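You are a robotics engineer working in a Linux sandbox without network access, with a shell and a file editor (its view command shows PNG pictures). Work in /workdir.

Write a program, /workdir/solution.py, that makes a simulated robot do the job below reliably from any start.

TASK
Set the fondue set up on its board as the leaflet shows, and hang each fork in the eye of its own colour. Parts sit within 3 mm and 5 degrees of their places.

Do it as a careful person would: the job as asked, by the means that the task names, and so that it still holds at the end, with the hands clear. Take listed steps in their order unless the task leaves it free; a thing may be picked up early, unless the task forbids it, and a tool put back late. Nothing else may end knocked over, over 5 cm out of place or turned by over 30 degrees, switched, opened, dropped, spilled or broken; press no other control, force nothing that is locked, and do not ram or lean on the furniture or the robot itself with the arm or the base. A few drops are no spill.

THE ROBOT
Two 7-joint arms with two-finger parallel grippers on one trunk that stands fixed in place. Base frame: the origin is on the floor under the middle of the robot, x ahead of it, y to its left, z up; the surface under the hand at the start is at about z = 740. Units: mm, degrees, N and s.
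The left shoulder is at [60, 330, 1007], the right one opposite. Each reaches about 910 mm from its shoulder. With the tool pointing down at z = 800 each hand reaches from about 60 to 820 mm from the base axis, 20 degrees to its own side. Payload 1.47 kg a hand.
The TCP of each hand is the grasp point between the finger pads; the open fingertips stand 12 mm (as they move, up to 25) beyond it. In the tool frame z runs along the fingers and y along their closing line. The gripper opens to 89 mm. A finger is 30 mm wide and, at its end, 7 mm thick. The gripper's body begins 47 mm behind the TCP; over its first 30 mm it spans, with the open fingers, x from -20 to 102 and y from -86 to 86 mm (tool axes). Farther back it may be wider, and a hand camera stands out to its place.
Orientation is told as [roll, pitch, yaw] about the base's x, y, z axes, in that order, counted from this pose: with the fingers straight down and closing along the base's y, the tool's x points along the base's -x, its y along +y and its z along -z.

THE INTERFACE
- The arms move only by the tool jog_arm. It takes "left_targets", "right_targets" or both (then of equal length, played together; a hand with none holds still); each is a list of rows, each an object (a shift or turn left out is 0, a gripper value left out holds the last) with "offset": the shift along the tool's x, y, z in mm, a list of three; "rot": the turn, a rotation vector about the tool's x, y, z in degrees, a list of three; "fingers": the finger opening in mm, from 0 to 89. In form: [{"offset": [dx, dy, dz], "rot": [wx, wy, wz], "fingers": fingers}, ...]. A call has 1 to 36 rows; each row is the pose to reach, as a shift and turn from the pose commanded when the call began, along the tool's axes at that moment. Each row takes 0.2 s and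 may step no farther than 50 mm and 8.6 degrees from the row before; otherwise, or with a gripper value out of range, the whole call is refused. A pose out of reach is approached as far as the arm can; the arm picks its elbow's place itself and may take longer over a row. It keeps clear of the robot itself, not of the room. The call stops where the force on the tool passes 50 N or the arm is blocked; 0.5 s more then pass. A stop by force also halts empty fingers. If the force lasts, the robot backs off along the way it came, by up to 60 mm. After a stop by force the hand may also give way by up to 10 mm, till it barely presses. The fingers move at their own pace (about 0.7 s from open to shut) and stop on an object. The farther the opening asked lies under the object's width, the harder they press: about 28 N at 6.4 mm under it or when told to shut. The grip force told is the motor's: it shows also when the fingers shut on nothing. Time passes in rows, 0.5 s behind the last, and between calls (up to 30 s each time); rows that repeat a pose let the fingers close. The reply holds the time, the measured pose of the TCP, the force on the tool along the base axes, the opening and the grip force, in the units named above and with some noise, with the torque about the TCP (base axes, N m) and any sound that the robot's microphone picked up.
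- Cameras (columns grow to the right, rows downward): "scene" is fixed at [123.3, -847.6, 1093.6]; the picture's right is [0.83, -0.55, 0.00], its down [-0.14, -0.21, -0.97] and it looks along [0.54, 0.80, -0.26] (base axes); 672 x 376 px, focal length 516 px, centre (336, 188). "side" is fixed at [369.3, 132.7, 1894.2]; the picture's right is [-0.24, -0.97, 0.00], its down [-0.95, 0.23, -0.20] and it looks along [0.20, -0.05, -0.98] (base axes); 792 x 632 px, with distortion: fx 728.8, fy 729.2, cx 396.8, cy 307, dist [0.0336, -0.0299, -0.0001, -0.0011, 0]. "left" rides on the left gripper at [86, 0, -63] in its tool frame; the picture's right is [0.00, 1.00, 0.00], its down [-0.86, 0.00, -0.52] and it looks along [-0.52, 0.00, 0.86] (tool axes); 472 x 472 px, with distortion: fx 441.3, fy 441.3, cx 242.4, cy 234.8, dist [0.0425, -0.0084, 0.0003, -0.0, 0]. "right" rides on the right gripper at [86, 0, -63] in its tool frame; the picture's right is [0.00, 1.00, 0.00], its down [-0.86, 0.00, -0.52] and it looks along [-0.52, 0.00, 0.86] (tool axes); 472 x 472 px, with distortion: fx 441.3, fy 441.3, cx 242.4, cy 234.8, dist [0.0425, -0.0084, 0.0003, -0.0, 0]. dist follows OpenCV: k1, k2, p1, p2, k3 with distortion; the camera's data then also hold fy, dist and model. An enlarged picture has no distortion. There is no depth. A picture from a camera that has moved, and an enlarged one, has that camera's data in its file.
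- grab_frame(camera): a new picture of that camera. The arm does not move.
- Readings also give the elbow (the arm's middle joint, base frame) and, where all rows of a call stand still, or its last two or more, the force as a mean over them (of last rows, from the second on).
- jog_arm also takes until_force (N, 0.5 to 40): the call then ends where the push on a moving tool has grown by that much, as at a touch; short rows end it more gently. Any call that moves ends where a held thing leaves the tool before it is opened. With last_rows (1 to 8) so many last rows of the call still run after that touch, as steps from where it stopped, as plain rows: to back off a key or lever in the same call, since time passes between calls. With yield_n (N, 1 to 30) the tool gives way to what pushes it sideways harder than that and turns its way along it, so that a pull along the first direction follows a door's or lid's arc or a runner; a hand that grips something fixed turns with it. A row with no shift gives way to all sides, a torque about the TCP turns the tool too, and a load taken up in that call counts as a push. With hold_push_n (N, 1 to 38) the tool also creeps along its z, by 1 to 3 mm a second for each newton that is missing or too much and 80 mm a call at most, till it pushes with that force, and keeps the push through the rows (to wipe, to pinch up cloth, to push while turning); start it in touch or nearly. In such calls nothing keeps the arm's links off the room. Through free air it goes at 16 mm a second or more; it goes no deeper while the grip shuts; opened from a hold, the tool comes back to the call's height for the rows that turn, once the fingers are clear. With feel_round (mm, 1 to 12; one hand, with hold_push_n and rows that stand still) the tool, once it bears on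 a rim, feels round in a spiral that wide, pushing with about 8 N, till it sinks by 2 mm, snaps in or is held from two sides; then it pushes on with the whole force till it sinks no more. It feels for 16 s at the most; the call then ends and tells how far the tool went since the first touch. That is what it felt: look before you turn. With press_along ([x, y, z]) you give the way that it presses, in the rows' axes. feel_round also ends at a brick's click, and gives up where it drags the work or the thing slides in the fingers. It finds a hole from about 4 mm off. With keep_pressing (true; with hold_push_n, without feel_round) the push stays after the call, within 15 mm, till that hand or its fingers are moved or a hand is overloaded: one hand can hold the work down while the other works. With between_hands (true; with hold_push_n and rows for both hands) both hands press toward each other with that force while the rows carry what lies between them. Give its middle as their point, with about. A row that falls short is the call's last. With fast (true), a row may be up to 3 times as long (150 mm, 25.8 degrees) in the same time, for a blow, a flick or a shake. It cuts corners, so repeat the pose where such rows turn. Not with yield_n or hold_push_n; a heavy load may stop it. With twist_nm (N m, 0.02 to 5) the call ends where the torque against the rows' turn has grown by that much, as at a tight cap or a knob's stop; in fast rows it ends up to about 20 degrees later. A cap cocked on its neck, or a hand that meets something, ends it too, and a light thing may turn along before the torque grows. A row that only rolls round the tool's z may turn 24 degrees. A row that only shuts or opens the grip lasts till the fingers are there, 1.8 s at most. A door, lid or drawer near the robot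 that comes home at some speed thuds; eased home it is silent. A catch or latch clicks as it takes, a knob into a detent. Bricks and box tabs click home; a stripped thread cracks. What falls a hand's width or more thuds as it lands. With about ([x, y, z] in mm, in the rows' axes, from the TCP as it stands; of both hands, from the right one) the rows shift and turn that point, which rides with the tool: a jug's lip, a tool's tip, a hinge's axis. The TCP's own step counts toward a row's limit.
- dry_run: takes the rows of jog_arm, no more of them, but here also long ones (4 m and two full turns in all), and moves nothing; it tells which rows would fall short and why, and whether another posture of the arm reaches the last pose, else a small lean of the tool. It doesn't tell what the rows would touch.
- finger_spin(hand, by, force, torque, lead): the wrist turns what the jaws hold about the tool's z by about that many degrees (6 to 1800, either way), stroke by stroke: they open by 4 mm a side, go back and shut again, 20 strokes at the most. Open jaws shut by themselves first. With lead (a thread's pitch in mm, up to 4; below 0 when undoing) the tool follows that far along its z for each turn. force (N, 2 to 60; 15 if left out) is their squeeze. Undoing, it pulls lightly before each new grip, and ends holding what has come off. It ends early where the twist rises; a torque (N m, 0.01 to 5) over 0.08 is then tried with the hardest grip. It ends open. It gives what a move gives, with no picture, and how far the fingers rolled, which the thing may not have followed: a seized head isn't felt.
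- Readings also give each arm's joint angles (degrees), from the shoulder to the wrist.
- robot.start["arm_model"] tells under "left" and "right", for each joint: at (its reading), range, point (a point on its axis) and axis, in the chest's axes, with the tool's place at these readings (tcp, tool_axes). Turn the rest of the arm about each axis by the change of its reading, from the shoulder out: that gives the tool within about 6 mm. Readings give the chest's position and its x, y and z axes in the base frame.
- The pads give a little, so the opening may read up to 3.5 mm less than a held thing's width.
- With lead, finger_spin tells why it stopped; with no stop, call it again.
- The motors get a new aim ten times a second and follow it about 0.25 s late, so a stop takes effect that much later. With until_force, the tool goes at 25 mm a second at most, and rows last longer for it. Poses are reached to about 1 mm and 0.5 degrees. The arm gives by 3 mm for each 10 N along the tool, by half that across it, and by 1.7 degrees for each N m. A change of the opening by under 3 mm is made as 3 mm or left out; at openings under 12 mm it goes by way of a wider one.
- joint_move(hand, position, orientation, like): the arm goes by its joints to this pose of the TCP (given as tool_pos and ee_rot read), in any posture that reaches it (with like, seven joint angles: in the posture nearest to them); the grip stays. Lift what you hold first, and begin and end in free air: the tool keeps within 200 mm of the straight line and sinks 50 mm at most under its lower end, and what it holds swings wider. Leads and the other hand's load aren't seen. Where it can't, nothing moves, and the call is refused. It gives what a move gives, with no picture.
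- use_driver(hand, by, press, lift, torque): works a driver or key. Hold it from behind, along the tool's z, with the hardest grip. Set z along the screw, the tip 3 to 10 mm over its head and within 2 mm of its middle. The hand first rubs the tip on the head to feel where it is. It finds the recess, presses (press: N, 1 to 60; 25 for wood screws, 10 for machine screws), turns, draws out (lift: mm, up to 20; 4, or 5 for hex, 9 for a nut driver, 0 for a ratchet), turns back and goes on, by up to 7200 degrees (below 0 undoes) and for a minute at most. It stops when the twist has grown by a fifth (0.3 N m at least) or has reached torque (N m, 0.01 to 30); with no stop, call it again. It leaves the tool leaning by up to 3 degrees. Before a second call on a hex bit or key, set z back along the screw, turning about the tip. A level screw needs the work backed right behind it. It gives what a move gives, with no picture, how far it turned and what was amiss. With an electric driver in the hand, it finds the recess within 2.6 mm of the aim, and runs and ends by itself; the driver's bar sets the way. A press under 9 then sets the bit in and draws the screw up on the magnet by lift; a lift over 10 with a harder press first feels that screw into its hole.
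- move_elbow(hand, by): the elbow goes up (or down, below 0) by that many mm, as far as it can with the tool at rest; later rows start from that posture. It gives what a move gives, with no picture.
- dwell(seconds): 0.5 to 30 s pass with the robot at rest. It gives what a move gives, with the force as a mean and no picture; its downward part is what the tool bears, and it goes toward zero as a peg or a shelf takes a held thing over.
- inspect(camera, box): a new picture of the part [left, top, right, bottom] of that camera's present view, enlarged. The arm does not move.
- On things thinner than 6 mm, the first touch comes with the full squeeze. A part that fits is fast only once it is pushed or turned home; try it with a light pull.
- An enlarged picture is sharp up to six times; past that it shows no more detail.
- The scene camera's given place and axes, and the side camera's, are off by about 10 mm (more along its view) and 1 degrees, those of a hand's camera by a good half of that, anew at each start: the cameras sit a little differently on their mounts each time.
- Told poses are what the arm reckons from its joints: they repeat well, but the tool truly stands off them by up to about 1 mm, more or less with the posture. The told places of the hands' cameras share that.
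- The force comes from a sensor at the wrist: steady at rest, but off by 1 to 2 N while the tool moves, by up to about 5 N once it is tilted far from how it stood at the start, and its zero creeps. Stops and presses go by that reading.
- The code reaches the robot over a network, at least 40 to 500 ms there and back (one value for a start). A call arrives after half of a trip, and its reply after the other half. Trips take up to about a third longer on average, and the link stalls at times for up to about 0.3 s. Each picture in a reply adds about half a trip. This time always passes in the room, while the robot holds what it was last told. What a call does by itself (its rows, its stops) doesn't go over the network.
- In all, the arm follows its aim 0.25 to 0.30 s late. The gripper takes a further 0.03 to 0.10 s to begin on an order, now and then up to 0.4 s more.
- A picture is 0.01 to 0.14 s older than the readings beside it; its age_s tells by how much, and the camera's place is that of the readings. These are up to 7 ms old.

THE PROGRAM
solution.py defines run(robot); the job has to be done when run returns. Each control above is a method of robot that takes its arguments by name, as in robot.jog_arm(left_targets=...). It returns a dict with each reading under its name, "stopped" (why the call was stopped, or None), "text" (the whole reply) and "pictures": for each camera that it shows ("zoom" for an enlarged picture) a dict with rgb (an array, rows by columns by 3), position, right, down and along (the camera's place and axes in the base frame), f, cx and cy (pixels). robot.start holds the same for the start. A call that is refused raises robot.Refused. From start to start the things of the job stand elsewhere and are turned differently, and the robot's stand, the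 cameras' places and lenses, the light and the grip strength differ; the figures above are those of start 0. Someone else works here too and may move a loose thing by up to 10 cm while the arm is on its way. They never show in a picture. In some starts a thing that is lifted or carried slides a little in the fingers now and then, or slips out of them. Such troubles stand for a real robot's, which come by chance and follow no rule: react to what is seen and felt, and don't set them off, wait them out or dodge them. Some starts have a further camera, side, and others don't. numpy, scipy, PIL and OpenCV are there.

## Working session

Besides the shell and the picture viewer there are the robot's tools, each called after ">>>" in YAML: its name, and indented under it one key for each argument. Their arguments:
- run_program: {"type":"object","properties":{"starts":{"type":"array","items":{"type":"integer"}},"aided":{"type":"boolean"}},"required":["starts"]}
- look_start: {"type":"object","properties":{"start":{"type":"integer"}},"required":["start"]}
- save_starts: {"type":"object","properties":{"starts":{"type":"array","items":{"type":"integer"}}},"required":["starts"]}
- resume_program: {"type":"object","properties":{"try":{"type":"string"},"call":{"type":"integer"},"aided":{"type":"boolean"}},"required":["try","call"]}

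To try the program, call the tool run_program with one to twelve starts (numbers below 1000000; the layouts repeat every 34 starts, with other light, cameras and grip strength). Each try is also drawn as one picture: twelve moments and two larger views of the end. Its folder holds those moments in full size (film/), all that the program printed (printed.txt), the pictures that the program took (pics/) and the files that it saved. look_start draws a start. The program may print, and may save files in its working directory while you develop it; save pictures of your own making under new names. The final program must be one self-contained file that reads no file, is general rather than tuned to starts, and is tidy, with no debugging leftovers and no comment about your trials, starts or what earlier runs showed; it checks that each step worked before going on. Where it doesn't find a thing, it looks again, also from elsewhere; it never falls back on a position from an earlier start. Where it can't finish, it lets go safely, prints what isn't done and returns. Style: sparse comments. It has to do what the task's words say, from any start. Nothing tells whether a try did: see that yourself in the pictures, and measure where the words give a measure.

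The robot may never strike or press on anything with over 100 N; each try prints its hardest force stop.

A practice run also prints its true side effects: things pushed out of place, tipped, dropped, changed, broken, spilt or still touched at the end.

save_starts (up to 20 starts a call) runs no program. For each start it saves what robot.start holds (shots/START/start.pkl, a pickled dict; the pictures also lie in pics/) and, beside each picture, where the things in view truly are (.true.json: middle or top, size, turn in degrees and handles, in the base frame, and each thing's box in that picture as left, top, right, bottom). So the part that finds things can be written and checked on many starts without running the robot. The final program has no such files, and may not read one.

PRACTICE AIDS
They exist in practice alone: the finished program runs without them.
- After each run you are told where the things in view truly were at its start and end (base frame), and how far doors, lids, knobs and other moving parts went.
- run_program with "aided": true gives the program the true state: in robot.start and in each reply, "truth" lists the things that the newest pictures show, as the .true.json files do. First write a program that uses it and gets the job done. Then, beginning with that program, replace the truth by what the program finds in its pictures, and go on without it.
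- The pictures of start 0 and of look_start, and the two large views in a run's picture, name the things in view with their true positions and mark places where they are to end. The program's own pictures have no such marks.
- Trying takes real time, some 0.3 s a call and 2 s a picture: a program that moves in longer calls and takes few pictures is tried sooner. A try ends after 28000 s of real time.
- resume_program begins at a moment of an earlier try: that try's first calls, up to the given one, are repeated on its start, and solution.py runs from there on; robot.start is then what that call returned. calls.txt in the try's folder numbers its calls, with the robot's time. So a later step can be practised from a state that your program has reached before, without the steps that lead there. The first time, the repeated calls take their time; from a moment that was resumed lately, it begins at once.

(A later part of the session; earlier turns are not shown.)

View /workdir/runs/044_start638/film.png

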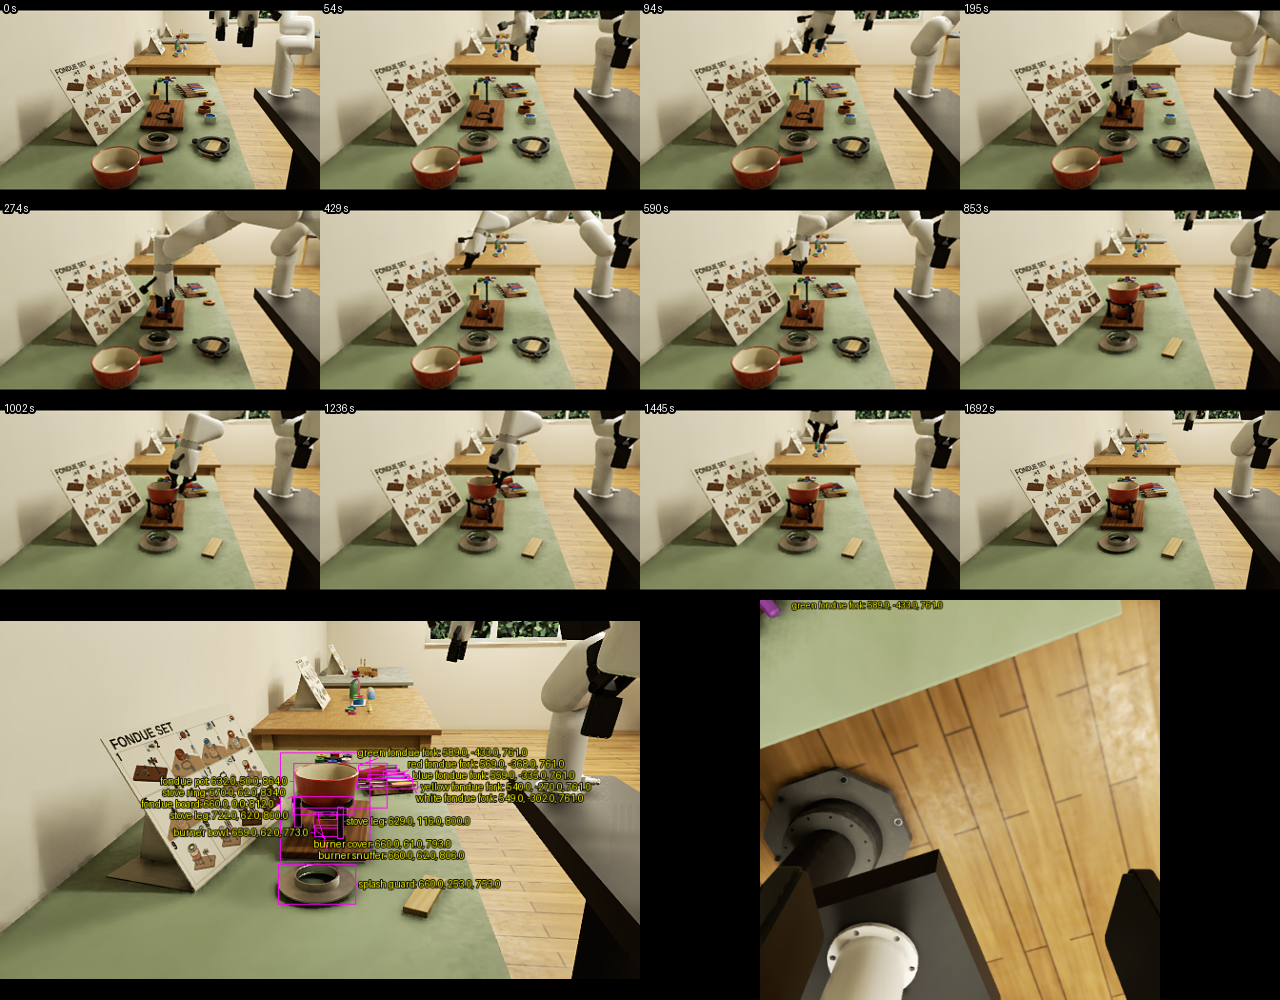

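```bash
cd /workdir && cat > dev/span.py <<'EOF'
# pictures of a run between two times -> dev/m.png
import sys,glob
from PIL import Image, ImageDraw
r,t0,t1=sys.argv[1],float(sys.argv[2]),float(sys.argv[3])
S=int(sys.argv[4]) if len(sys.argv)>4 else 230
L=[l.split() for l in open(r+'/calls.txt')]
P=[p for p in sorted(glob.glob(r+'/pics/*.png')) if not p.split('/')[-1].startswith('000')]
G=[i for i,l in enumerate(L) if l[3] in('grab_frame','inspect')]
G=G[-len(P):]
sel=[(P[j],L[g][0]+': '+L[g][1]+' s') for j,g in enumerate(G) if t0<=float(L[g][1])<=t1]
C=1400//S
M=Image.new('RGB',(C*S,S*((len(sel)+C-1)//C)))
for i,(p,t) in enumerate(sel):
    im=Image.open(p).convert('RGB').resize((S,S),Image.LANCZOS); ImageDraw.Draw(im).text((4,4),t+' '+p.split('/')[-1],fill='yellow'); M.paste(im,(S*(i%C),S*(i//C)))
M.save('/workdir/dev/m.png'); print(len(sel))
EOF
python dev/span.py runs/044_start638 680 930; cat dev/hook.py
```

```text
28


# ---- dev logging
import pickle as _pk, time as _time, traceback as _tb
np.set_printoptions(precision=1,suppress=True,linewidth=190)
class _Log:
    def __init__(s, r): s.r=r; s.start=r.start; s.Refused=r.Refused; s.log=[]; s.last=dict(r.start); s.truth=r.start.get('truth') or []; s.tag='survey'; s.n=0; s.hand='left'; s.p0=0; s.f=open('out.txt','w')
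    def say(s,*a,loud=False):
        t=' '.join(str(x) for x in a); print('[%d %.0fs]'%(s.n,s.last['time_s']),t,file=s.f,flush=True)
        if loud: print('[%d]'%s.n,t[:150])
    def __getattr__(s, n):
        def f(**k):
            s.n+=1
            o=getattr(s.r,n)(**k)
            s.last.update({a:b for a,b in o.items() if a not in('pictures','truth')})
            if o.get('truth') is not None: s.truth=o['truth']
            for c,p in (o.get('pictures') or {}).items():
                s.log.append(dict(tag=s.tag,call=s.n,hand=k.get('camera'),pic={a:b for a,b in p.items() if a!='rgb'},read={a:b for a,b in s.last.items() if a not in('pictures','truth','text','arm_model')},truth=o.get('truth'),extra=dict(EXTRA)))
            if o.get('stopped') and 'changed by as much' not in o['stopped']: s.say('   [stopped]',o['stopped'][:75] if 'left the tool' not in o['stopped'] else 'left the tool','moved',(np.array(o[s.hand+'_tool_pos'])-s.p0).round(),'gap',o[s.hand+'_finger_gap'],loud=True)
            t=o.get('text') or ''
            if 'sound' in t or 'hear' in t: s.say('   [sound]',[l for l in t.split('\n') if 'sound' in l or 'hear' in l])
            return o
        return f
EXTRA={}; _R=None; _S=[]; _J=None
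_TN={'snuffer':'burner snuffer','pot':'fondue pot'}
def _tp(t):
    c=np.array(t['centre']); z=t['foot_top_z'][0]; n=t['name']
    if n=='stove ring': return standing(c[0],c[1],c[2]-4,t['yaw'])@shift(0,-9.7)
    if n=='fondue pot': return standing(c[0],c[1],z,t['yaw']-90)@shift(-30)
    if 'fork' in n: return shift(*c) if t['foot_top_z'][1]-z>100 else standing(*c,t['yaw']+90)@shift(-57.5)
    if 'board' in n: return standing(c[0],c[1],z,t['yaw'])@shift(100)
    return standing(c[0],c[1],z,0)
def _err(name,pose):
    n=_TN.get(name,'stove leg' if 'leg' in name else name.replace(' fork',' fondue fork')); T=[_tp(t) for t in _R.truth if t['name']==n]
    if not T or pose is None: return ''
    T=min(T,key=lambda T:offset(T,pose)); return 'err%s'%(pose-T)[:3,3]
_track=track
def track(*a,**k): s=_track(*a,**k); _S.append(s); return s
def _sc(): t=' '.join('%.2f/%.2f'%(s.edges,s.paint) for s in _S[-6:]); _S.clear(); return t
def _wrap(cls,name,after=None,before=None):
    old=getattr(cls,name)
    def f(self,*a,**k):
        if before: before(self,*a,**k)
        try: r=old(self,*a,**k)
        except Setback as e:
            if not hasattr(e,'told'): e.told=1; _R.say('  SETBACK',_R.tag,'in',name+':',str(e)[:45] if 'left the tool' not in str(e) else 'slip',_sc(),loud=True)
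            raise
        if after: after(self,r,*a,**k)
        return r
    setattr(cls,name,f)
def _tag(t,**ex): _R.tag=t; EXTRA.clear(); EXTRA.update(ex,mounts={h.name:(h.mount,h.balance) for h in _J.hands},board=_J.board,leaflet=_J.leaflet,things={t.name:(t.pose,t.sits) for t in _J.things})
def _nm(t): return t.name.replace(' ','_')
_wrap(Room,'calibrate',lambda s,r,h:_R.say('mount',h.name,as_six(h.mount),_err('fondue board',s.board),_sc()),lambda s,h:_tag('board'))
_wrap(Room,'find_board',lambda s,r,v:_R.say('board found',s.board[:3,3],'%.1f'%yaw_of(s.board),_err('fondue board',s.board),_sc()))
_wrap(Room,'survey',lambda s,r:_R.say('brink','[np.float64(%.1f)'%s.brink,'leaflet',s.leaflet[:2,3],'missing',[t.name for t in s.things if t.pose is None],_sc()[:0]))
_wrap(Room,'find',lambda s,r,t,h:_R.say('  found',t.name,_rel(s,t),_err(t.name,s.pose_of(t)),_sc()[:0],loud=t.sits is None),lambda s,t,h:_tag('find '+_nm(t)))
_wrap(Room,'confirm',lambda s,r,v,t,sp:_R.say('  confirm',_sc(),_err(t.name,t.pose)))
_wrap(Room,'verify',lambda s,r,v,t,p:_R.say('  verify',t.name,r,_sc(),t.sits is not None and (t.sits-t.place)[:3,3],_err(t.name,s.pose_of(t)),loud=False))
def _rel(s,t):
    p=s.pose_of(t)
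    if p is None: return ''
    return '%s rel %s lean %.1f yaw %.1f'%('sits' if t.sits is not None else 'loose',(inverse(s.board@t.place)@p)[:3,3],lean_of(p),wrap(yaw_of(p)-yaw_of(s.board@t.place),t.kind.period or 360))
_wrap(Room,'examine',lambda s,r,t,g,e=():(_R.say('  examine',t.name,len(g),t.kind.middle(g[0][0]).round(),r and 'e%.2f p%.2f lean %.0f %s'%(r.seen.edges,r.seen.paint,lean_of(r.seen.pose),_err(t.name,r.seen.pose)),_sc()[:0]),_tag('find '+_nm(t))),lambda s,t,g,e=():_tag('examine '+_nm(t),pose=g[0][0],n_earlier=len(e)))
_wrap(Job,'pick',lambda s,r,p,t:(_R.say('  picked gap',p.hand.gap,'force',_R.last[p.hand.name+'_finger_force']),setattr(_R,'hand',p.hand.name),setattr(_R,'p0',p.hand.pose[:3,3])),lambda s,p,t:(_tag('look '+_nm(t),grip=p.choice[0].pose),_R.say(t.name,p.hand.name,'tilt %.0f margin %.0f'%(180-lean_of(t.pose@p.choice[0].pose),p.margin))))
_wrap(Job,'sight',lambda s,r,h,t,held,b=None:_R.say('  sight',_sc(),'held moved',as_six(inverse(held)@r[0]),'SLID' if length(as_six(inverse(held)@r[0]))>4 else '','board',(r[1]@t.place-s.board@t.place)[:2,3],'%.1f'%wrap(yaw_of(r[1])-yaw_of(s.board)),_err('fondue board',r[1])),lambda s,h,t,held,b=None:_tag(('sight ' if b is None else 'hover ')+_nm(t),held=held))
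_judge=judge; _LJ=[None]
def judge(*a,**k): _LJ[0]=_judge(*a,**k); return _LJ[0]
def _wit(s,r,h,t,held):
    P=h.pose@r[0]; T=[x for x in _R.truth if x['name']=='fondue pot']; B=[x for x in _R.truth if x['name']=='fondue board']; e=''
    if T and B: e='err rel board %s tilt %s/%.1f yaw %.1f'%(apply(inverse(_tp(B[0])),[T[0]['centre']])[0]-apply(inverse(s.board)@P,[(30,0,34.5)])[0],T[0]['tilt'],lean_of(P),wrap(T[0]['yaw']-B[0]['yaw']-90-yaw_of(P)+yaw_of(s.board)))
    _R.say('  witness moved',as_six(inverse(held)@r[0]),e,_sc(),loud=False)
_wrap(Job,'witness',_wit,lambda s,h,t,held:_tag('witness '+_nm(t),pose=h.pose@held,balls=h.balls()))
_wrap(Job,'lower',lambda s,r,h,k,tool:_R.say('  lower' if r<6 else '  lower %s HIGH'%_R.tag,'%.1f'%r,_R.last[h.name+'_contact_force'],loud=r>=6))
_wrap(Job,'let_go',None,lambda s,h,t,p:_tag('after '+_nm(t),pose=p))
_wrap(Job,'set_down',lambda s,r,h,t,p,held:_R.say('  set down',t.name,p[:3,3],'lean %.0f'%lean_of(p),loud=True))
for _n in ('transfer','deliver','withdraw','refind_board'): _wrap(Job,_n)
_tr=trails
def trails(v,k,held):
    _R.log[-1]['tag']='trail'; _R.log[-1]['extra']=dict(EXTRA,held=held)
    r=_tr(v,k,held); p=_S[-1].pose; _R.say('  trails',r,'lean %.1f low %.0f'%(lean_of(p),p[2,3]-k.depth(p)-TABLE),_sc(),loud=r); return r
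PRESET=0; UPTO=99
_fs=fondue_set
def fondue_set(b):
    T=_fs(b)
    for t in T[:PRESET]: t.sits=t.place
    return T[:UPTO]
_id=Room.identify
def _idn(s,v):
    keep=s.things; pre=[t for t in keep if t.sits is not None]
    for t in pre: t.pose=s.board@t.sits
    _id(s,v)
Room.identify=_idn
ONLY=range(99); FAKE=False
_fit=Job.fit
Job.fit=lambda s,t:_fit(s,t) if s.things.index(t) in ONLY else None
_wrap(Room,'find_slat',lambda s,r,v,n,sp:_R.say('  slat',r[:2,3],'%.0f'%yaw_of(r),loud=True))
_wrap(Job,'put_slat_back',lambda s,r:_R.say('  put back',r,s.slat[:2,3],'%.0f'%yaw_of(s.slat),loud=True),lambda s:_tag('slat'))
if FAKE:
    _n=[0]; _tr2=trails; _pb=Job.put_slat_back
    def trails(v,k,held):
        _n[0]+=1; return _tr2(v,k,held) or _n[0]==1+int(_J.board[0,3])%2
    def _pb2(s):
        s.slat=shift(50,55)@s.slat@turn('z',65); return _pb(s)
    Job.put_slat_back=_pb2
ALWAYS=False
if ALWAYS:
    _v=Room.verify
    def _vv(s,v,t,p):
        _v(s,v,t,p); t.sits=None; return False
    Room.verify=_vv
_init=Job.__init__
def _i(s,r):
    global _J; _init(s,r); _J=s
Job.__init__=_i
_run=run
def run(robot):
    global _R; _R=_Log(robot)
    try: _run(_R)
    finally:
        import resource; _pk.dump(_R.log,open('log.pkl','wb')); print('rss',resource.getrusage(0).ru_maxrss//1000,'time %.0f'%_R.last['time_s'])
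```

View /workdir/dev/m.png

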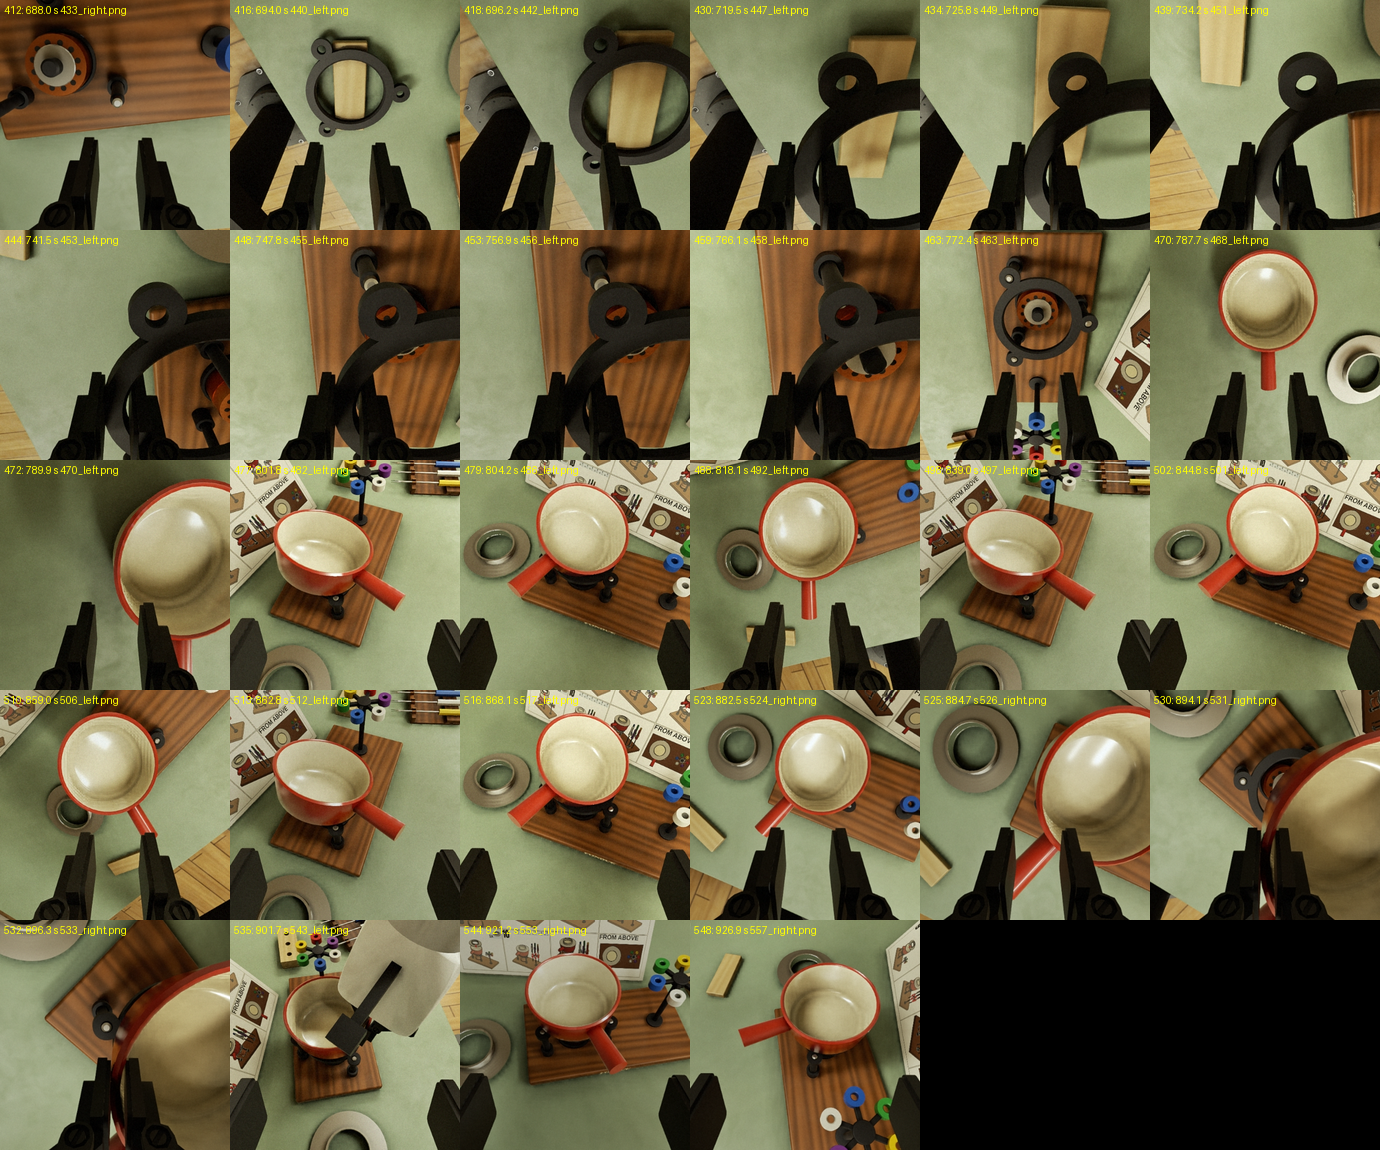

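```bash
cd /workdir && wc -l src/* && sed -n 1,420p src/f_job.py
```

```text
   141 src/a_base.py
   375 src/b_arm.py
   481 src/c_vision.py
   125 src/d_shapes.py
   219 src/e_things.py
   803 src/f_job.py
  2144 total


# ---------------------------------------------------------------- the job

# Where a camera stands to look over the table: x, y to the hand's own side, tilt of the tool.
STATIONS = [(480, 440, 33), (600, 430, 48), (600, 100, 48), (480, 100, 33)]
MORE_STATIONS = [(420, 270, 28), (450, 600, 36), (600, 560, 52), (630, 270, 52), (540, 0, 36)]
UNSEEN_ROOM = [prism(shift(650), TABLE + 170, half=(500, 900))]
LOOK_BACK = 70.0
BOARD_DISTANCE = 310.0


@dataclass
class Finding:
    seen: Sighting
    looks: Shape
    board: np.ndarray
    views: list


class Room:
    """What is known of the table, and the looking that keeps it true."""

    def __init__(self, robot):
        readings = dict(robot.start)
        self.hands = left, right = Hand(robot, readings, "left"), Hand(robot, readings, "right")
        left.other, right.other = right, left
        self.parked, self.things = set(), []
        self.board = self.leaflet = None
        self.slat = None  # as it was laid out
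        self.brink = 0.0  # x of the table's front edge
        self.surveyed = self.board_in_doubt = self.slat_in_doubt = False

    def pose_of(self, thing):
        return thing.pose if thing.sits is None else self.board @ thing.sits

    def fixtures(self):
        board, behind = self.board, self.leaflet @ shift(250)
        return [prism(board @ shift(-100), TABLE + BOARD_TOP, half=(155, 85)), prism(board, TABLE + EYE_TOP, 47),
                prism(behind, TABLE + 265, half=(250, 210), lean=LEAFLET_LEAN),
                *[prism(board @ shift(*at), TABLE + 38, 11) for at in SOCKETS]]

    def obstacles(self, but=None):
        if self.leaflet is None:
            return UNSEEN_ROOM
        obstacles = self.fixtures() + ([] if self.surveyed else [prism(shift(650), TABLE + 90, half=(500, 900))])
        for thing in self.things:
            obstacles += thing.holder
            if thing is not but and self.pose_of(thing) is not None:
                bears = thing.sits is not None and thing.kind.radius > 10
                obstacles += thing.kind.prisms(self.pose_of(thing), 10 if bears else 0)
        return obstacles

    def placed(self, board):
        return [(thing.kind.shape, board @ thing.sits) for thing in self.things if thing.sits is not None]

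    def scene(self):
        """The edges of the board and of all that is in place on it."""
        scene = BOARD_EDGES
        for shape, pose in self.placed(np.eye(4)):
            scene = scene.joined(shape, pose)
        return scene

    def go(self, plan, load=np.zeros((0, 4))):
        if plan is None:
            raise OutOfReach("no arm gets there")
        if not plan.hand.other.busy:
            self.park(plan.hand.other)
        self.parked.discard(plan.hand)
        plan.hand.travel(plan.posture, self.obstacles(), load, self.brink)

    def park(self, hand):
        if hand not in self.parked:
            pose = shift(330, hand.side * 560, 1080) @ pointing(hand.side * 20, 10)
            plan = choose([(0, hand, None, [pose, pose])], [1], 89, self.obstacles())
            if plan is None:
                raise Setback(f"the {hand.name} hand has no place to wait")
            hand.travel(plan.posture, self.obstacles())
            self.parked.add(hand)

    def view_from(self, options):
        """A picture from the best of the options (cost, hand, pose) that an arm gets to."""
        options = [(cost, hand, pose, [shift(z=40) @ pose, pose]) for cost, hand, pose in options]
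        for _ in range(3):
            plan = choose(options, [1], 89, grown(self.obstacles(), 15, 15))
            if plan is None:
                break
            with suppress(OutOfReach):
                self.go(plan)
                if plan.hand.opening < 80:
                    plan.hand.fingers(89)
                plan.hand.move(plan.choice)
                return plan.hand.look()
            options = [option for option in options
                       if option[1] is not plan.hand or apart(option[2], plan.choice)[1] > 20]
        raise OutOfReach("no camera gets there")

    def viewpoints(self, target, distance, hands, bearing, tilt):
        return [(0.12 * abs(swing - bearing) + 0.35 * abs(lean - tilt) + 30 * (1 - near) + 4 * (hand in self.parked),
                 hand, viewpoint(target, pointing(hand.bearing(frame(target)) + swing, lean), near * distance))
                for hand in hands or self.hands for swing in range(-75, 76, 15)
                for lean in (10, 22, 33, 45, 58) for near in (1, 0.85)]

    def view_of(self, target, distance, hands=None, bearing=0, tilt=33):
        return self.view_from(self.viewpoints(target, distance, hands, bearing, tilt))

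    def station_views(self, stations):
        for hand in sorted(self.hands, key=lambda hand: hand in self.parked):
            for x, y, tilt in stations:
                poses = [shift(x - back, hand.side * y, 1180) @ pointing(0, tilt) @ frame(-CAMERA[:3, 3])
                         for back in (0, 30, 60)]
                with suppress(OutOfReach):
                    yield self.view_from([(8 * i, hand, pose) for i, pose in enumerate(poses)])

    def views_round(self, hints):
        for distance, hint in itertools.product((300, 420), hints):
            with suppress(OutOfReach):
                yield self.view_of((*hint[:2, 3], TABLE + 20), distance)

    def survey(self):
        views = list(self.station_views(STATIONS))
        for hand in self.hands:
            hand.balance = np.median([white_balance(view) for view in views if view.hand is hand], 0)
        self.find_board(views)
        self.find_leaflet(views)
        for hand in sorted(self.hands, key=lambda hand: hand in self.parked):
            self.calibrate(hand)
            hand.mount = hand.mount @ squint([view for view in views if view.hand is hand], BOARD_DISTANCE)
        self.find_leaflet(views)
        self.brink = table_edge(views)
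        self.things = fondue_set(self.board)
        self.identify(views)
        if any(thing.pose is None for thing in self.things):
            self.identify(views + list(self.station_views(MORE_STATIONS)))
        self.surveyed = True

    def find_board(self, views):
        """Searches the views, and then from elsewhere, for the board with all that is in place on it."""
        looks = replace(self.scene(), paint=BOARD.paint)
        further = ([view] for view in self.station_views(MORE_STATIONS[::-1] + STATIONS))
        for batch in itertools.chain([views], further):
            sightings = [seen for view in batch for seen in search(view, looks, shift(z=TABLE), 2)]
            best = max(sightings, key=lambda seen: seen.quality, default=None)
            if best and best.quality > 0.55:
                self.board = best.pose
                return
        raise Setback("the board is not to be seen")

    def board_view(self, hands=None, bearing=0, tilt=33):
        return self.view_of(apply(self.board, [(-85, 0, 80)])[0], BOARD_DISTANCE, hands, bearing, tilt)

    def refind_board(self, thing):
        """The thing may be lying in its place, so what it would hide there does not count."""
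        view, others = self.board_view(), [(thing.kind.shape, self.board @ thing.place)]
        if self.track_board(view, 12, others).edges < 0.5:
            self.find_board([view])
        views = [self.board_view(bearing=bearing) for bearing in (-45, 45)]
        others = [(thing.kind.shape, self.board @ thing.place)]
        board = self.follow_board(views[-1], 12, others)
        self.board = refine(views, BOARD, board, level(BOARD, 3, 1), board @ shift(-100), others + self.placed(board))
        self.board_in_doubt = False

    def find_leaflet(self, views):
        behind = shift(self.board[0, 3] + 180, self.board[1, 3], TABLE)
        stages = [((160, 330, 24), (10, 15, 4)), ((12, 20, 4), (2, 4, 1))]
        self.leaflet = best_painted(views, LEAFLET, behind, stages)[0]

    def calibrate(self, hand):
        """Finds how the camera sits on this hand, from several views of the board."""
        for _ in range(4):
            views, poses = [], []
            for bearing, tilt in ((0, 33), (60, 33), (0, 58), (-60, 33), (0, 10)):
                view = self.board_view([hand], bearing, tilt)
                seen = track(view, BOARD, self.board, level(BOARD, 22, 4, 12), (10, 10, 10, 1, 1, 3))
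                if seen.edges < 0.5:
                    self.find_board([view])
                    break
                views.append(view)
                poses.append(seen.pose)
            else:
                board, correction, misfit = calibrate(views, BOARD, poses, self.board)
                if misfit < 1.3:
                    self.board, hand.mount = board, hand.mount @ correction
                    return
        raise Setback(f"the {hand.name} camera's views of the board disagree")

    def track_board(self, view, span, others):
        spread = level(BOARD, span / 2, span / 8)
        return track(view, self.scene(), self.board, level(BOARD, span, span / 4), spread, view.middle, others, 120)

    def follow_board(self, view, span, others):
        seen = self.track_board(view, span, others)
        if seen.edges < 0.36:
            self.board_in_doubt = True
            raise Setback("the board has been moved")
        return seen.pose

    def measure_board(self, view, others):
        """Where a picture shows the board. In the end only its own edges count, as the parts on it have play."""
        board = self.follow_board(view, 6, others)
        if offset(board @ inverse(self.board) @ view.middle, view.middle) > 3.5:
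            self.board, self.board_in_doubt = board, True
        return refine([view], BOARD, board, level(BOARD, 1, 0.4), view.middle, others + self.placed(board))

    def weighed(self, board, kind):
        """Between what was known of the board and what is seen now; a wide part hides much of it."""
        return between(self.board, board, [0.4 if kind.radius > 60 else 0.8])[0]

    def taken(self):
        return self.fixtures() + [prism for thing in self.things if self.pose_of(thing) is not None
                                  for prism in thing.kind.prisms(self.pose_of(thing))]

    def oriented(self, views, kind, pose, margin=0.0):
        """The pose; or, of a lying rod, the pose end for end if the pictures show it so."""
        if not (kind.rod and lies(pose)):
            return pose
        pivot, ways = shift(z=kind.centre), []
        for swing in (0, 180):
            poses = np.array([pose @ pivot @ turn("x", swing + angle) @ inverse(pivot) for angle in range(-3, 4)])
            scores = sum(view.edge_score(poses, *view.facing(kind.rod.tail, poses[3], 2), 1.5) for view in views)
            overhangs = kind.axis(poses[3], 2)[:, 0].min() < self.brink - 30
            ways.append((scores.max() - 0.5 * overhangs, poses[scores.argmax()]))
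        return ways[1][1] if ways[1][0] > ways[0][0] + margin else pose

    def identify(self, views):
        """Gives each thing that is not yet in sight the best free sighting of its kind, as it is laid out."""
        missing, found = [thing for thing in self.things if thing.pose is None], []
        for kind, view in itertools.product(dict.fromkeys(thing.kind for thing in missing), views):
            rest, looks = kind.rests[0]
            for seen in search(view, looks, rest, 5 if kind.shape is LEG else 2, self.taken()):
                pose = self.oriented(views, kind, seen.pose)
                found.append((0.6 * agreement(views, looks, pose).quality + 0.4 * seen.quality, kind, pose, looks))
        for score, kind, pose, looks in sorted(found, key=lambda entry: -entry[0]):
            thing = next((thing for thing in missing if thing.kind is kind and thing.pose is None), None)
            if thing and score > 0.6 and room_gaps(pose[None, :3, 3] + (0, 0, 5), 0, self.taken())[0] > 3:
                self.note(thing, pose, looks, views)

    def note(self, thing, pose, looks, views):
        """Records where a loose thing is, and what it rests on."""
        thing.pose, thing.looks = pose, looks
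        if looks is LEG_IN_BLOCK:
            thing.holder = [prism(pose, TABLE + 25, 28)]
        elif thing.kind.hangs and not self.surveyed:
            thing.holder = [rod(*apply(pose, ends), radius, TABLE + top) for ends, radius, top in RACK_PARTS]
        elif thing.kind.shape is RING and (thing.holder or not self.surveyed):
            with suppress(Setback):
                slat = self.find_slat(views, pose, 91)
                thing.holder = [prism(slat, TABLE + 12, half=(60, 19))]
                self.slat = slat if self.slat is None else self.slat

    def find_slat(self, views, near, span):
        stages = [((span, span, 90), (7, 7, 9)), ((6, 6, 8), (2, 2, 2))]
        slat, score = best_painted(views, SLAT, shift(*near[:2, 3], TABLE), stages, self.brink + 15)
        if score < 0.72:
            raise Setback("the slat is not to be seen")
        return slat

    def rests(self, thing):
        return thing.kind.rests + [(shift(z=TABLE + thing.place[2, 3]), thing.kind.shape.bare)]

    def find(self, thing, hints):
        """Looks for a thing until there is no doubt; if doubt remains, the likeliest finding is taken."""
        best, trust = None, 0.0
        for finding in filter(None, self.findings(thing, hints)):
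            seated = thing.kind.rod is not None and thing.fits(finding.seen.pose, finding.board)
            if finding.seen.edges + 0.1 * seated > trust:
                best, trust = finding, finding.seen.edges + 0.1 * seated
            if trust > thing.kind.sure:
                break
        if best is None:
            raise DeadEnd("it is not to be seen")
        if not thing.settle(best.seen.pose, best.board):
            self.note(thing, best.seen.pose, best.looks, best.views)

    def findings(self, thing, hints):
        """Examines the thing's place, what may be it round the hints, and then what may be it all over the table."""
        kind, place, tried = thing.kind, self.board @ thing.place, []
        if any(offset(hint, place) < 110 for hint in hints):
            with suppress(OutOfReach):
                yield self.examine(thing, [(turned_like(place, hints[-1], kind.period), kind.shape.bare)])
        for view in itertools.chain(self.views_round(hints), self.station_views(STATIONS + MORE_STATIONS)):
            sightings = [(seen.quality + 0.1 * self.borne(thing, seen.pose), seen.pose, looks)
                         for rest, looks in self.rests(thing) for seen in search(view, looks, rest, 2, self.taken())
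                         if seen.edges > 0.37 and self.possible(thing, seen.pose)]
            guesses = [guess for merit, *guess in sorted(sightings, key=lambda entry: -entry[0]) if merit > 0.64]
            for middle in [kind.middle(pose) for pose, _ in guesses[:4]]:
                if all(length(middle - other) > 30 for other in tried):
                    tried.append(middle)
                    here = [guess for guess in guesses if length(kind.middle(guess[0]) - middle) <= 30]
                    with suppress(OutOfReach):
                        yield self.examine(thing, here, [view])

    def examine(self, thing, guesses, earlier=()):
        """Looks from two sides at guesses (pose, looks) for one spot; gives a finding if the thing may be there."""
        pose, looks = guesses[0]
        kind, board = thing.kind, self.board
        target, distance = kind.middle(pose), 230 + 0.5 * kind.sweep
        first = self.view_of(target, distance, None, -45, 58)
        views = [*earlier, first, self.view_of(target, distance, [first.hand], 45, 58)]
        if offset(pose, board @ thing.place) < 40:
            board = self.measure_board(views[-1], [(looks, pose)])
            others = [(looks, pose)] + self.placed(board)
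            board = at_height(refine(views[-2:], BOARD, board, (3, 3, 3, 0, 0, 0.5), frame(target), others), TABLE)
        others, bare = [(self.scene(), board)], kind.shape.bare
        free = locate(views, looks, pose, kind.centre, 35 if earlier else 6, others)
        roughs = [free] + [guess[0] for guess in guesses]
        fits = [(1 if self.borne(thing, fit) else 0.85, fit, own)
                for fit, own in self.at_rest(views, thing, roughs, others)]
        if self.borne(thing, free) and not any(alike(fit[1], free, kind.centre, 6, 2.5) for fit in fits):
            fits.append((0.8 if kind.rod else 0.9, free, replace(looks.bare, contrast=1)))
        fits = [(weight * sum(view.evidence(bare, fit, others) for view in views),
                 agreement(views, own if own.contrast < 1 else own.bare, fit, others), own)
                for weight, fit, own in fits if self.possible(thing, fit)]
        fits = [fit for fit in fits if fit[1].edges > 0.8 * kind.sure and fit[1].quality > 0.6]
        if not fits:
            return None
        _, seen, looks = max(fits, key=lambda fit: fit[0])
        return Finding(replace(seen, pose=self.oriented(views, kind, kind.unrolled(seen.pose))), looks, board, views)

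    def at_rest(self, views, thing, roughs, others):
        """(pose, looks) for each usual way of lying that looks like one of the rough poses."""
        kind, place, tried = thing.kind, self.board @ thing.place, []
        for rough, (rest, looks) in itertools.product(roughs, self.rests(thing)):
            centre, height = (rough @ shift(z=kind.centre))[None, :3, 3], (rest @ shift(z=kind.centre))[2, 3]
            at = views[0].ground(views[0].project(centre), height)[0]
            pose = standing(*at[:2], 0, yaw_of(kind.unrolled(rough))) @ rest
            sunk = offset(pose, place) < 10 and 1 < place[2, 3] - pose[2, 3] < 10
            known = any(own is looks and max(apart(other, pose)) < 2 for other, own in tried)
            if alike(pose, rough, kind.centre, 25, 12) and not sunk and not known:
                tried.append((pose, looks))
                pose = track(views[-1], looks, pose, level(looks, 4, 2), level(looks, 2, 2), others=others).pose
                yield refine(views, looks, pose, level(looks, 2, 2), frame(kind.middle(pose)), others), looks

    def borne(self, thing, pose):
        """Whether the thing could rest so: not in the table, and not in the air."""
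        kind = thing.kind
        axis, girth = kind.axis(pose, 12), (2 if kind.hangs else kind.radius) * np.sin(np.radians(lean_of(pose)))
        heights = axis[:, 2] - girth - TABLE
        propped = room_gaps(axis, kind.radius, self.obstacles(but=thing)).min() < 8
        return heights.min() > -4 - girth / 2 and (propped or (heights.max() < 12 if kind.rod else heights.min() < 5))

    def possible(self, thing, pose):
        """Whether the pose is over the table, and not that of another thing, a fixture or a picture on the leaflet."""
        kind, (board, tree, leaflet, *others) = thing.kind, self.fixtures()
        middle, axis = kind.middle(pose), kind.axis(pose, 12)
        steep_fork = kind.hangs and abs(lean_of(pose) - 90) > 30  # the leaflet's margin looks like one
        others += grown([leaflet], 20 * steep_fork)
        loose = [other for other in self.things if other is not thing and other.sits is None and other.pose is not None]
        others += [prism for other in loose for prism in other.kind.prisms(other.pose)]
        if (middle[0] < self.brink - 25 or room_gaps(axis + (0, 0, 5), 0, [board]).min() <= 0
                or room_gaps(middle[None], min(9, kind.radius - 6), others)[0] <= 0
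                or (not kind.rod and room_gaps(middle[None] * (1, 1, 0), 5, [tree])[0] <= 0)):
            return False
        return not any(other.kind is kind and length(kind.middle(self.board @ other.sits) - middle) < 10
                       for other in self.things if other.sits is not None)

    def confirm(self, view, thing, span):
        """Measures a loose thing anew."""
        looks, others = thing.looks, [(self.scene(), self.board)]
        seen = track(view, looks, thing.pose, level(looks, span, span / 2), level(looks, 3, 2), others=others)
        if seen.edges < 0.4 or seen.paint < 0.5 or self.oriented([view], thing.kind, seen.pose, 0.15) is not seen.pose:
            raise Setback("it is not as it was")
        thing.pose = seen.pose

    def verify(self, view, thing, pose):
        """Whether one picture leaves no doubt that the thing sits in its place, near this pose."""
        looks = thing.kind.shape.bare
        board = self.weighed(self.measure_board(view, [(looks, pose)]), thing.kind)
        others = [(self.scene(), board)]
        seen = track(view, looks, pose, level(looks, 3, 4), level(looks, 2, 2), others=others)
        free = track(view, looks, seen.pose, (8, 8, 6, 0, 0, 0), (4, 4, 4, 5, 5, 3), others=others)
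        return seen.edges > max(0.5, free.edges - 0.06) and seen.paint > 0.45 and thing.settle(seen.pose, board)


def alike(a, b, centre, distance, angle):
    """Whether two poses have nearly the same axis, and the same point at this height on it."""
    relative = inverse(a @ shift(z=centre)) @ b @ shift(z=centre)
    return length(relative[:3, 3]) < distance and lean_of(relative) < angle


def swung(view, kind, pose, merit):
    """The best fit of a held rod that has swung between the pads; the pose has its upper end about right."""
    end = frame(kind.axis(pose, 2)[1], view.tool[:3, :3])
    poses = swings(end, pose, np.outer(np.arange(-18, 18, 0.5), (0, 0, 0, 0, 1, 0)))
    return refine([view], kind.shape, max(poses, key=merit), (3, 1, 3, 0.4, 2, 0.4), end)


def trails(view, kind, held):
    """Whether a thing that is held by its rim has tipped so far that it touches down."""
    span, spread = (0, 0, 4, 44, 12, 0), (3, 3, 3, 3, 3, 3)
    pose = track(view, kind.shape.bare, view.tool @ held, span, spread, view.tool @ shift(z=12), lever=50).pose
    return lean_of(pose) > 14 and pose[2, 3] - kind.depth(pose) < TABLE + 18


def likeness(a, b):
    """From 1 for two poses of the tool that put the fingers in the same places, down to 0."""
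    tips = (apply(a, [(0, 0, 22)]) - apply(b, [(0, 0, 22)]))[0] * (1, 1, 4)
    return ramp(length(tips) + 40 * length(np.cross(a[:3, 1], b[:3, 1])) + 15 * length(a[:3, 2] - b[:3, 2]), 40, 0)


def carry_way(start, goal, radius, obstacles, brink):
    """Points for the underside of a load. They keep it low and over bare table, where a fall does little harm."""
    t, aside = np.linspace(0, 1, 9)[:, None], unit(np.cross(goal - start, (0, 0, 1)))
    ways = np.array([start + (goal - start) * t + aside * 3 * t * (1 - t) * (a + (b - a) * t)
                     for a, b in itertools.product(range(-300, 301, 60), repeat=2)]) * (1, 1, 0)
    steps, levels = np.diff(ways, axis=1), TABLE + np.arange(45, 330, 10)
    ground = ways[:, :-1, None] + steps[:, :, None] * np.linspace(0, 1, 4)[:, None]
    points = ground[..., None, :] + np.outer(levels, (0, 0, 1))
    clear = (room_gaps(points, 22, grown(obstacles, radius)) > 0) & (room_gaps(points + (0, 0, 150), 95, obstacles) > 0)
    heights = levels[(~clear[..., :-1]).sum(-1).max(-1)]
    risks = 60 * (room_gaps(ground, radius, obstacles) < 10) + 200 * ramp(ground[..., 0], brink + 150, brink + 40)
    best = (length(steps) * (heights - TABLE + 30 + risks.mean(-1))).sum(1).argmin()
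    ways[best, :, 2] = np.maximum(np.r_[start[2], heights[best]], np.r_[heights[best], goal[2]])
    return ways[best]


class Job(Room):
    """Puts the things in their places."""

    def pick_keys(self, thing, grip):
```

```bash
cd /workdir && ls runs/044_start638/pics | grep png | sed -n '1,12p;95,125p' | tr '\n' ' '; echo; ls runs/044_start638/pics | grep -c png; grep -c -E "grab_frame|inspect" runs/044_start638/calls.txt; sed -n '405,620p' runs/044_start638/calls.txt | awk '{printf "%s:%s:%s ", $1,$2,substr($4,1,4)}'; ls runs/044_start638/pics | tail -5
```

```text
000_left.png 000_right.png 000_scene.png 000_side.png 005_left.png 008_left.png 012_left.png 016_left.png 021_right.png 024_right.png 028_right.png 031_right.png 418_right.png 420_right.png 426_right.png 428_right.png 433_right.png 440_left.png 442_left.png 447_left.png 449_left.png 451_left.png 453_left.png 455_left.png 456_left.png 458_left.png 463_left.png 468_left.png 470_left.png 482_left.png 486_left.png 492_left.png 497_left.png 501_left.png 506_left.png 512_left.png 517_left.png 524_right.png 526_right.png 531_right.png 533_right.png 543_left.png 553_right.png 
219
215
405:677.5:grab 406:679.2:jog_ 407:679.3:grab 408:680.8:jog_ 409:684.6:jog_ 410:685.6:jog_ 411:688.0:jog_ 412:688.0:grab 413:691.9:join 414:692.7:jog_ 415:693.9:jog_ 416:694.0:grab 417:696.1:jog_ 418:696.2:grab 419:697.6:jog_ 420:700.8:jog_ 421:701.9:jog_ 422:706.9:jog_ 423:709.5:jog_ 424:711.0:dwel 425:712.0:jog_ 426:713.4:jog_ 427:716.7:join 428:718.1:jog_ 429:719.4:jog_ 430:719.5:grab 431:722.0:join 432:724.4:join 433:725.7:jog_ 434:725.8:grab 435:728.7:join 436:731.0:join 437:732.9:jog_ 438:734.1:jog_ 439:734.2:grab 440:735.7:jog_ 441:738.9:join 442:740.1:jog_ 443:741.5:jog_ 444:741.5:grab 445:744.0:join 446:746.4:join 447:747.8:jog_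 448:747.8:grab 449:750.9:join 450:753.5:join 451:755.6:jog_ 452:756.8:jog_ 453:756.9:grab 454:758.4:jog_ 455:760.3:join 456:762.5:join 457:764.7:jog_ 458:766.1:jog_ 459:766.1:grab 460:768.6:join 461:771.0:join 462:772.4:jog_ 463:772.4:grab 464:778.5:join 465:780.9:join 466:782.4:join 467:784.7:join 468:786.5:jog_ 469:787.6:jog_ 470:787.7:grab 471:789.9:jog_ 472:789.9:grab 473:791.3:jog_ 474:794.5:jog_ 475:796.4:jog_ 476:801.8:jog_ 477:801.8:grab 478:804.2:jog_ 479:804.2:grab 480:806.0:join 481:808.5:join 482:810.5:jog_ 483:811.9:jog_ 484:813.3:join 485:814.8:join 486:816.7:join 487:818.1:jog_ 488:818.1:grab 489:820.6:join 490:822.6:join 491:825.0:jog_ 492:829.4:jog_ 493:830.4:jog_ 494:832.7:jog_ 495:836.2:join 496:837.6:jog_ 497:839.0:jog_ 498:839.0:grab 499:841.2:join 500:843.4:join 501:844.7:jog_ 502:844.8:grab 503:847.5:join 504:849.8:join 505:852.0:join 506:853.5:join 507:855.5:join 508:856.7:join 509:858.9:jog_ 510:859.0:grab 511:861.4:join 512:862.8:jog_ 513:862.8:grab 514:866.5:join 515:868.0:jog_ 516:868.1:grab 517:873.7:join 518:876.1:join 519:877.6:join 520:879.1:join 521:881.1:jog_ 522:882.2:jog_ 523:882.5:grab 524:884.6:jog_ 525:884.7:grab 526:886.1:jog_ 527:889.3:jog_ 528:890.4:jog_ 529:894.0:jog_ 530:894.1:grab 531:896.2:jog_ 532:896.3:grab 533:900.2:join 534:901.6:jog_ 535:901.7:grab 536:904.6:join 537:907.0:jog_ 538:911.3:jog_ 539:912.2:jog_ 540:914.6:jog_ 541:918.2:join 542:919.8:jog_ 543:921.2:jog_ 544:921.2:grab 545:923.4:join 546:925.4:join 547:926.8:jog_ 548:926.9:grab 549:933.4:join 550:935.4:join 551:936.6:jog_ 552:937.8:jog_ 553:937.9:grab 554:940.0:jog_ 555:940.1:grab 556:941.5:jog_ 557:944.7:jog_ 558:945.8:jog_ 559:949.4:jog_ 560:949.5:grab 561:951.6:jog_ 562:951.7:grab 563:954.8:join 564:956.2:jog_ 565:956.3:grab 566:959.1:join 567:961.5:jog_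 568:965.1:jog_ 569:967.4:jog_ 570:969.2:jog_ 571:971.6:jog_ 572:975.3:join 573:976.6:jog_ 574:978.0:jog_ 575:978.1:grab 576:980.2:join 577:982.5:join 578:983.8:jog_ 579:983.9:grab 580:990.6:join 581:992.7:join 582:994.0:jog_ 583:995.2:jog_ 584:995.3:grab 585:997.5:jog_ 586:997.5:grab 587:998.9:jog_ 588:1002.1:jog_ 589:1003.3:jog_ 590:1006.8:jog_ 591:1006.9:grab 592:1009.1:jog_ 593:1009.1:grab 594:1012.3:join 595:1013.6:jog_ 596:1013.7:grab 597:1016.7:join 598:1019.1:jog_ 599:1023.3:jog_ 600:1024.3:jog_ 601:1026.7:jog_ 602:1030.3:join 603:1031.7:jog_ 604:1033.0:jog_ 605:1033.1:grab 606:1035.3:join 607:1038.1:join 608:1040.2:jog_ 609:1040.3:grab 610:1042.9:join 611:1044.4:join 612:1045.9:join 613:1047.3:join 614:1048.6:join 615:1049.9:join 616:1051.2:jog_ 617:1051.3:grab 618:1053.9:join 619:1055.2:jog_ 620:1055.3:grab 986_right.png
990_right.json
990_right.png
999_left.json
999_left.png
```

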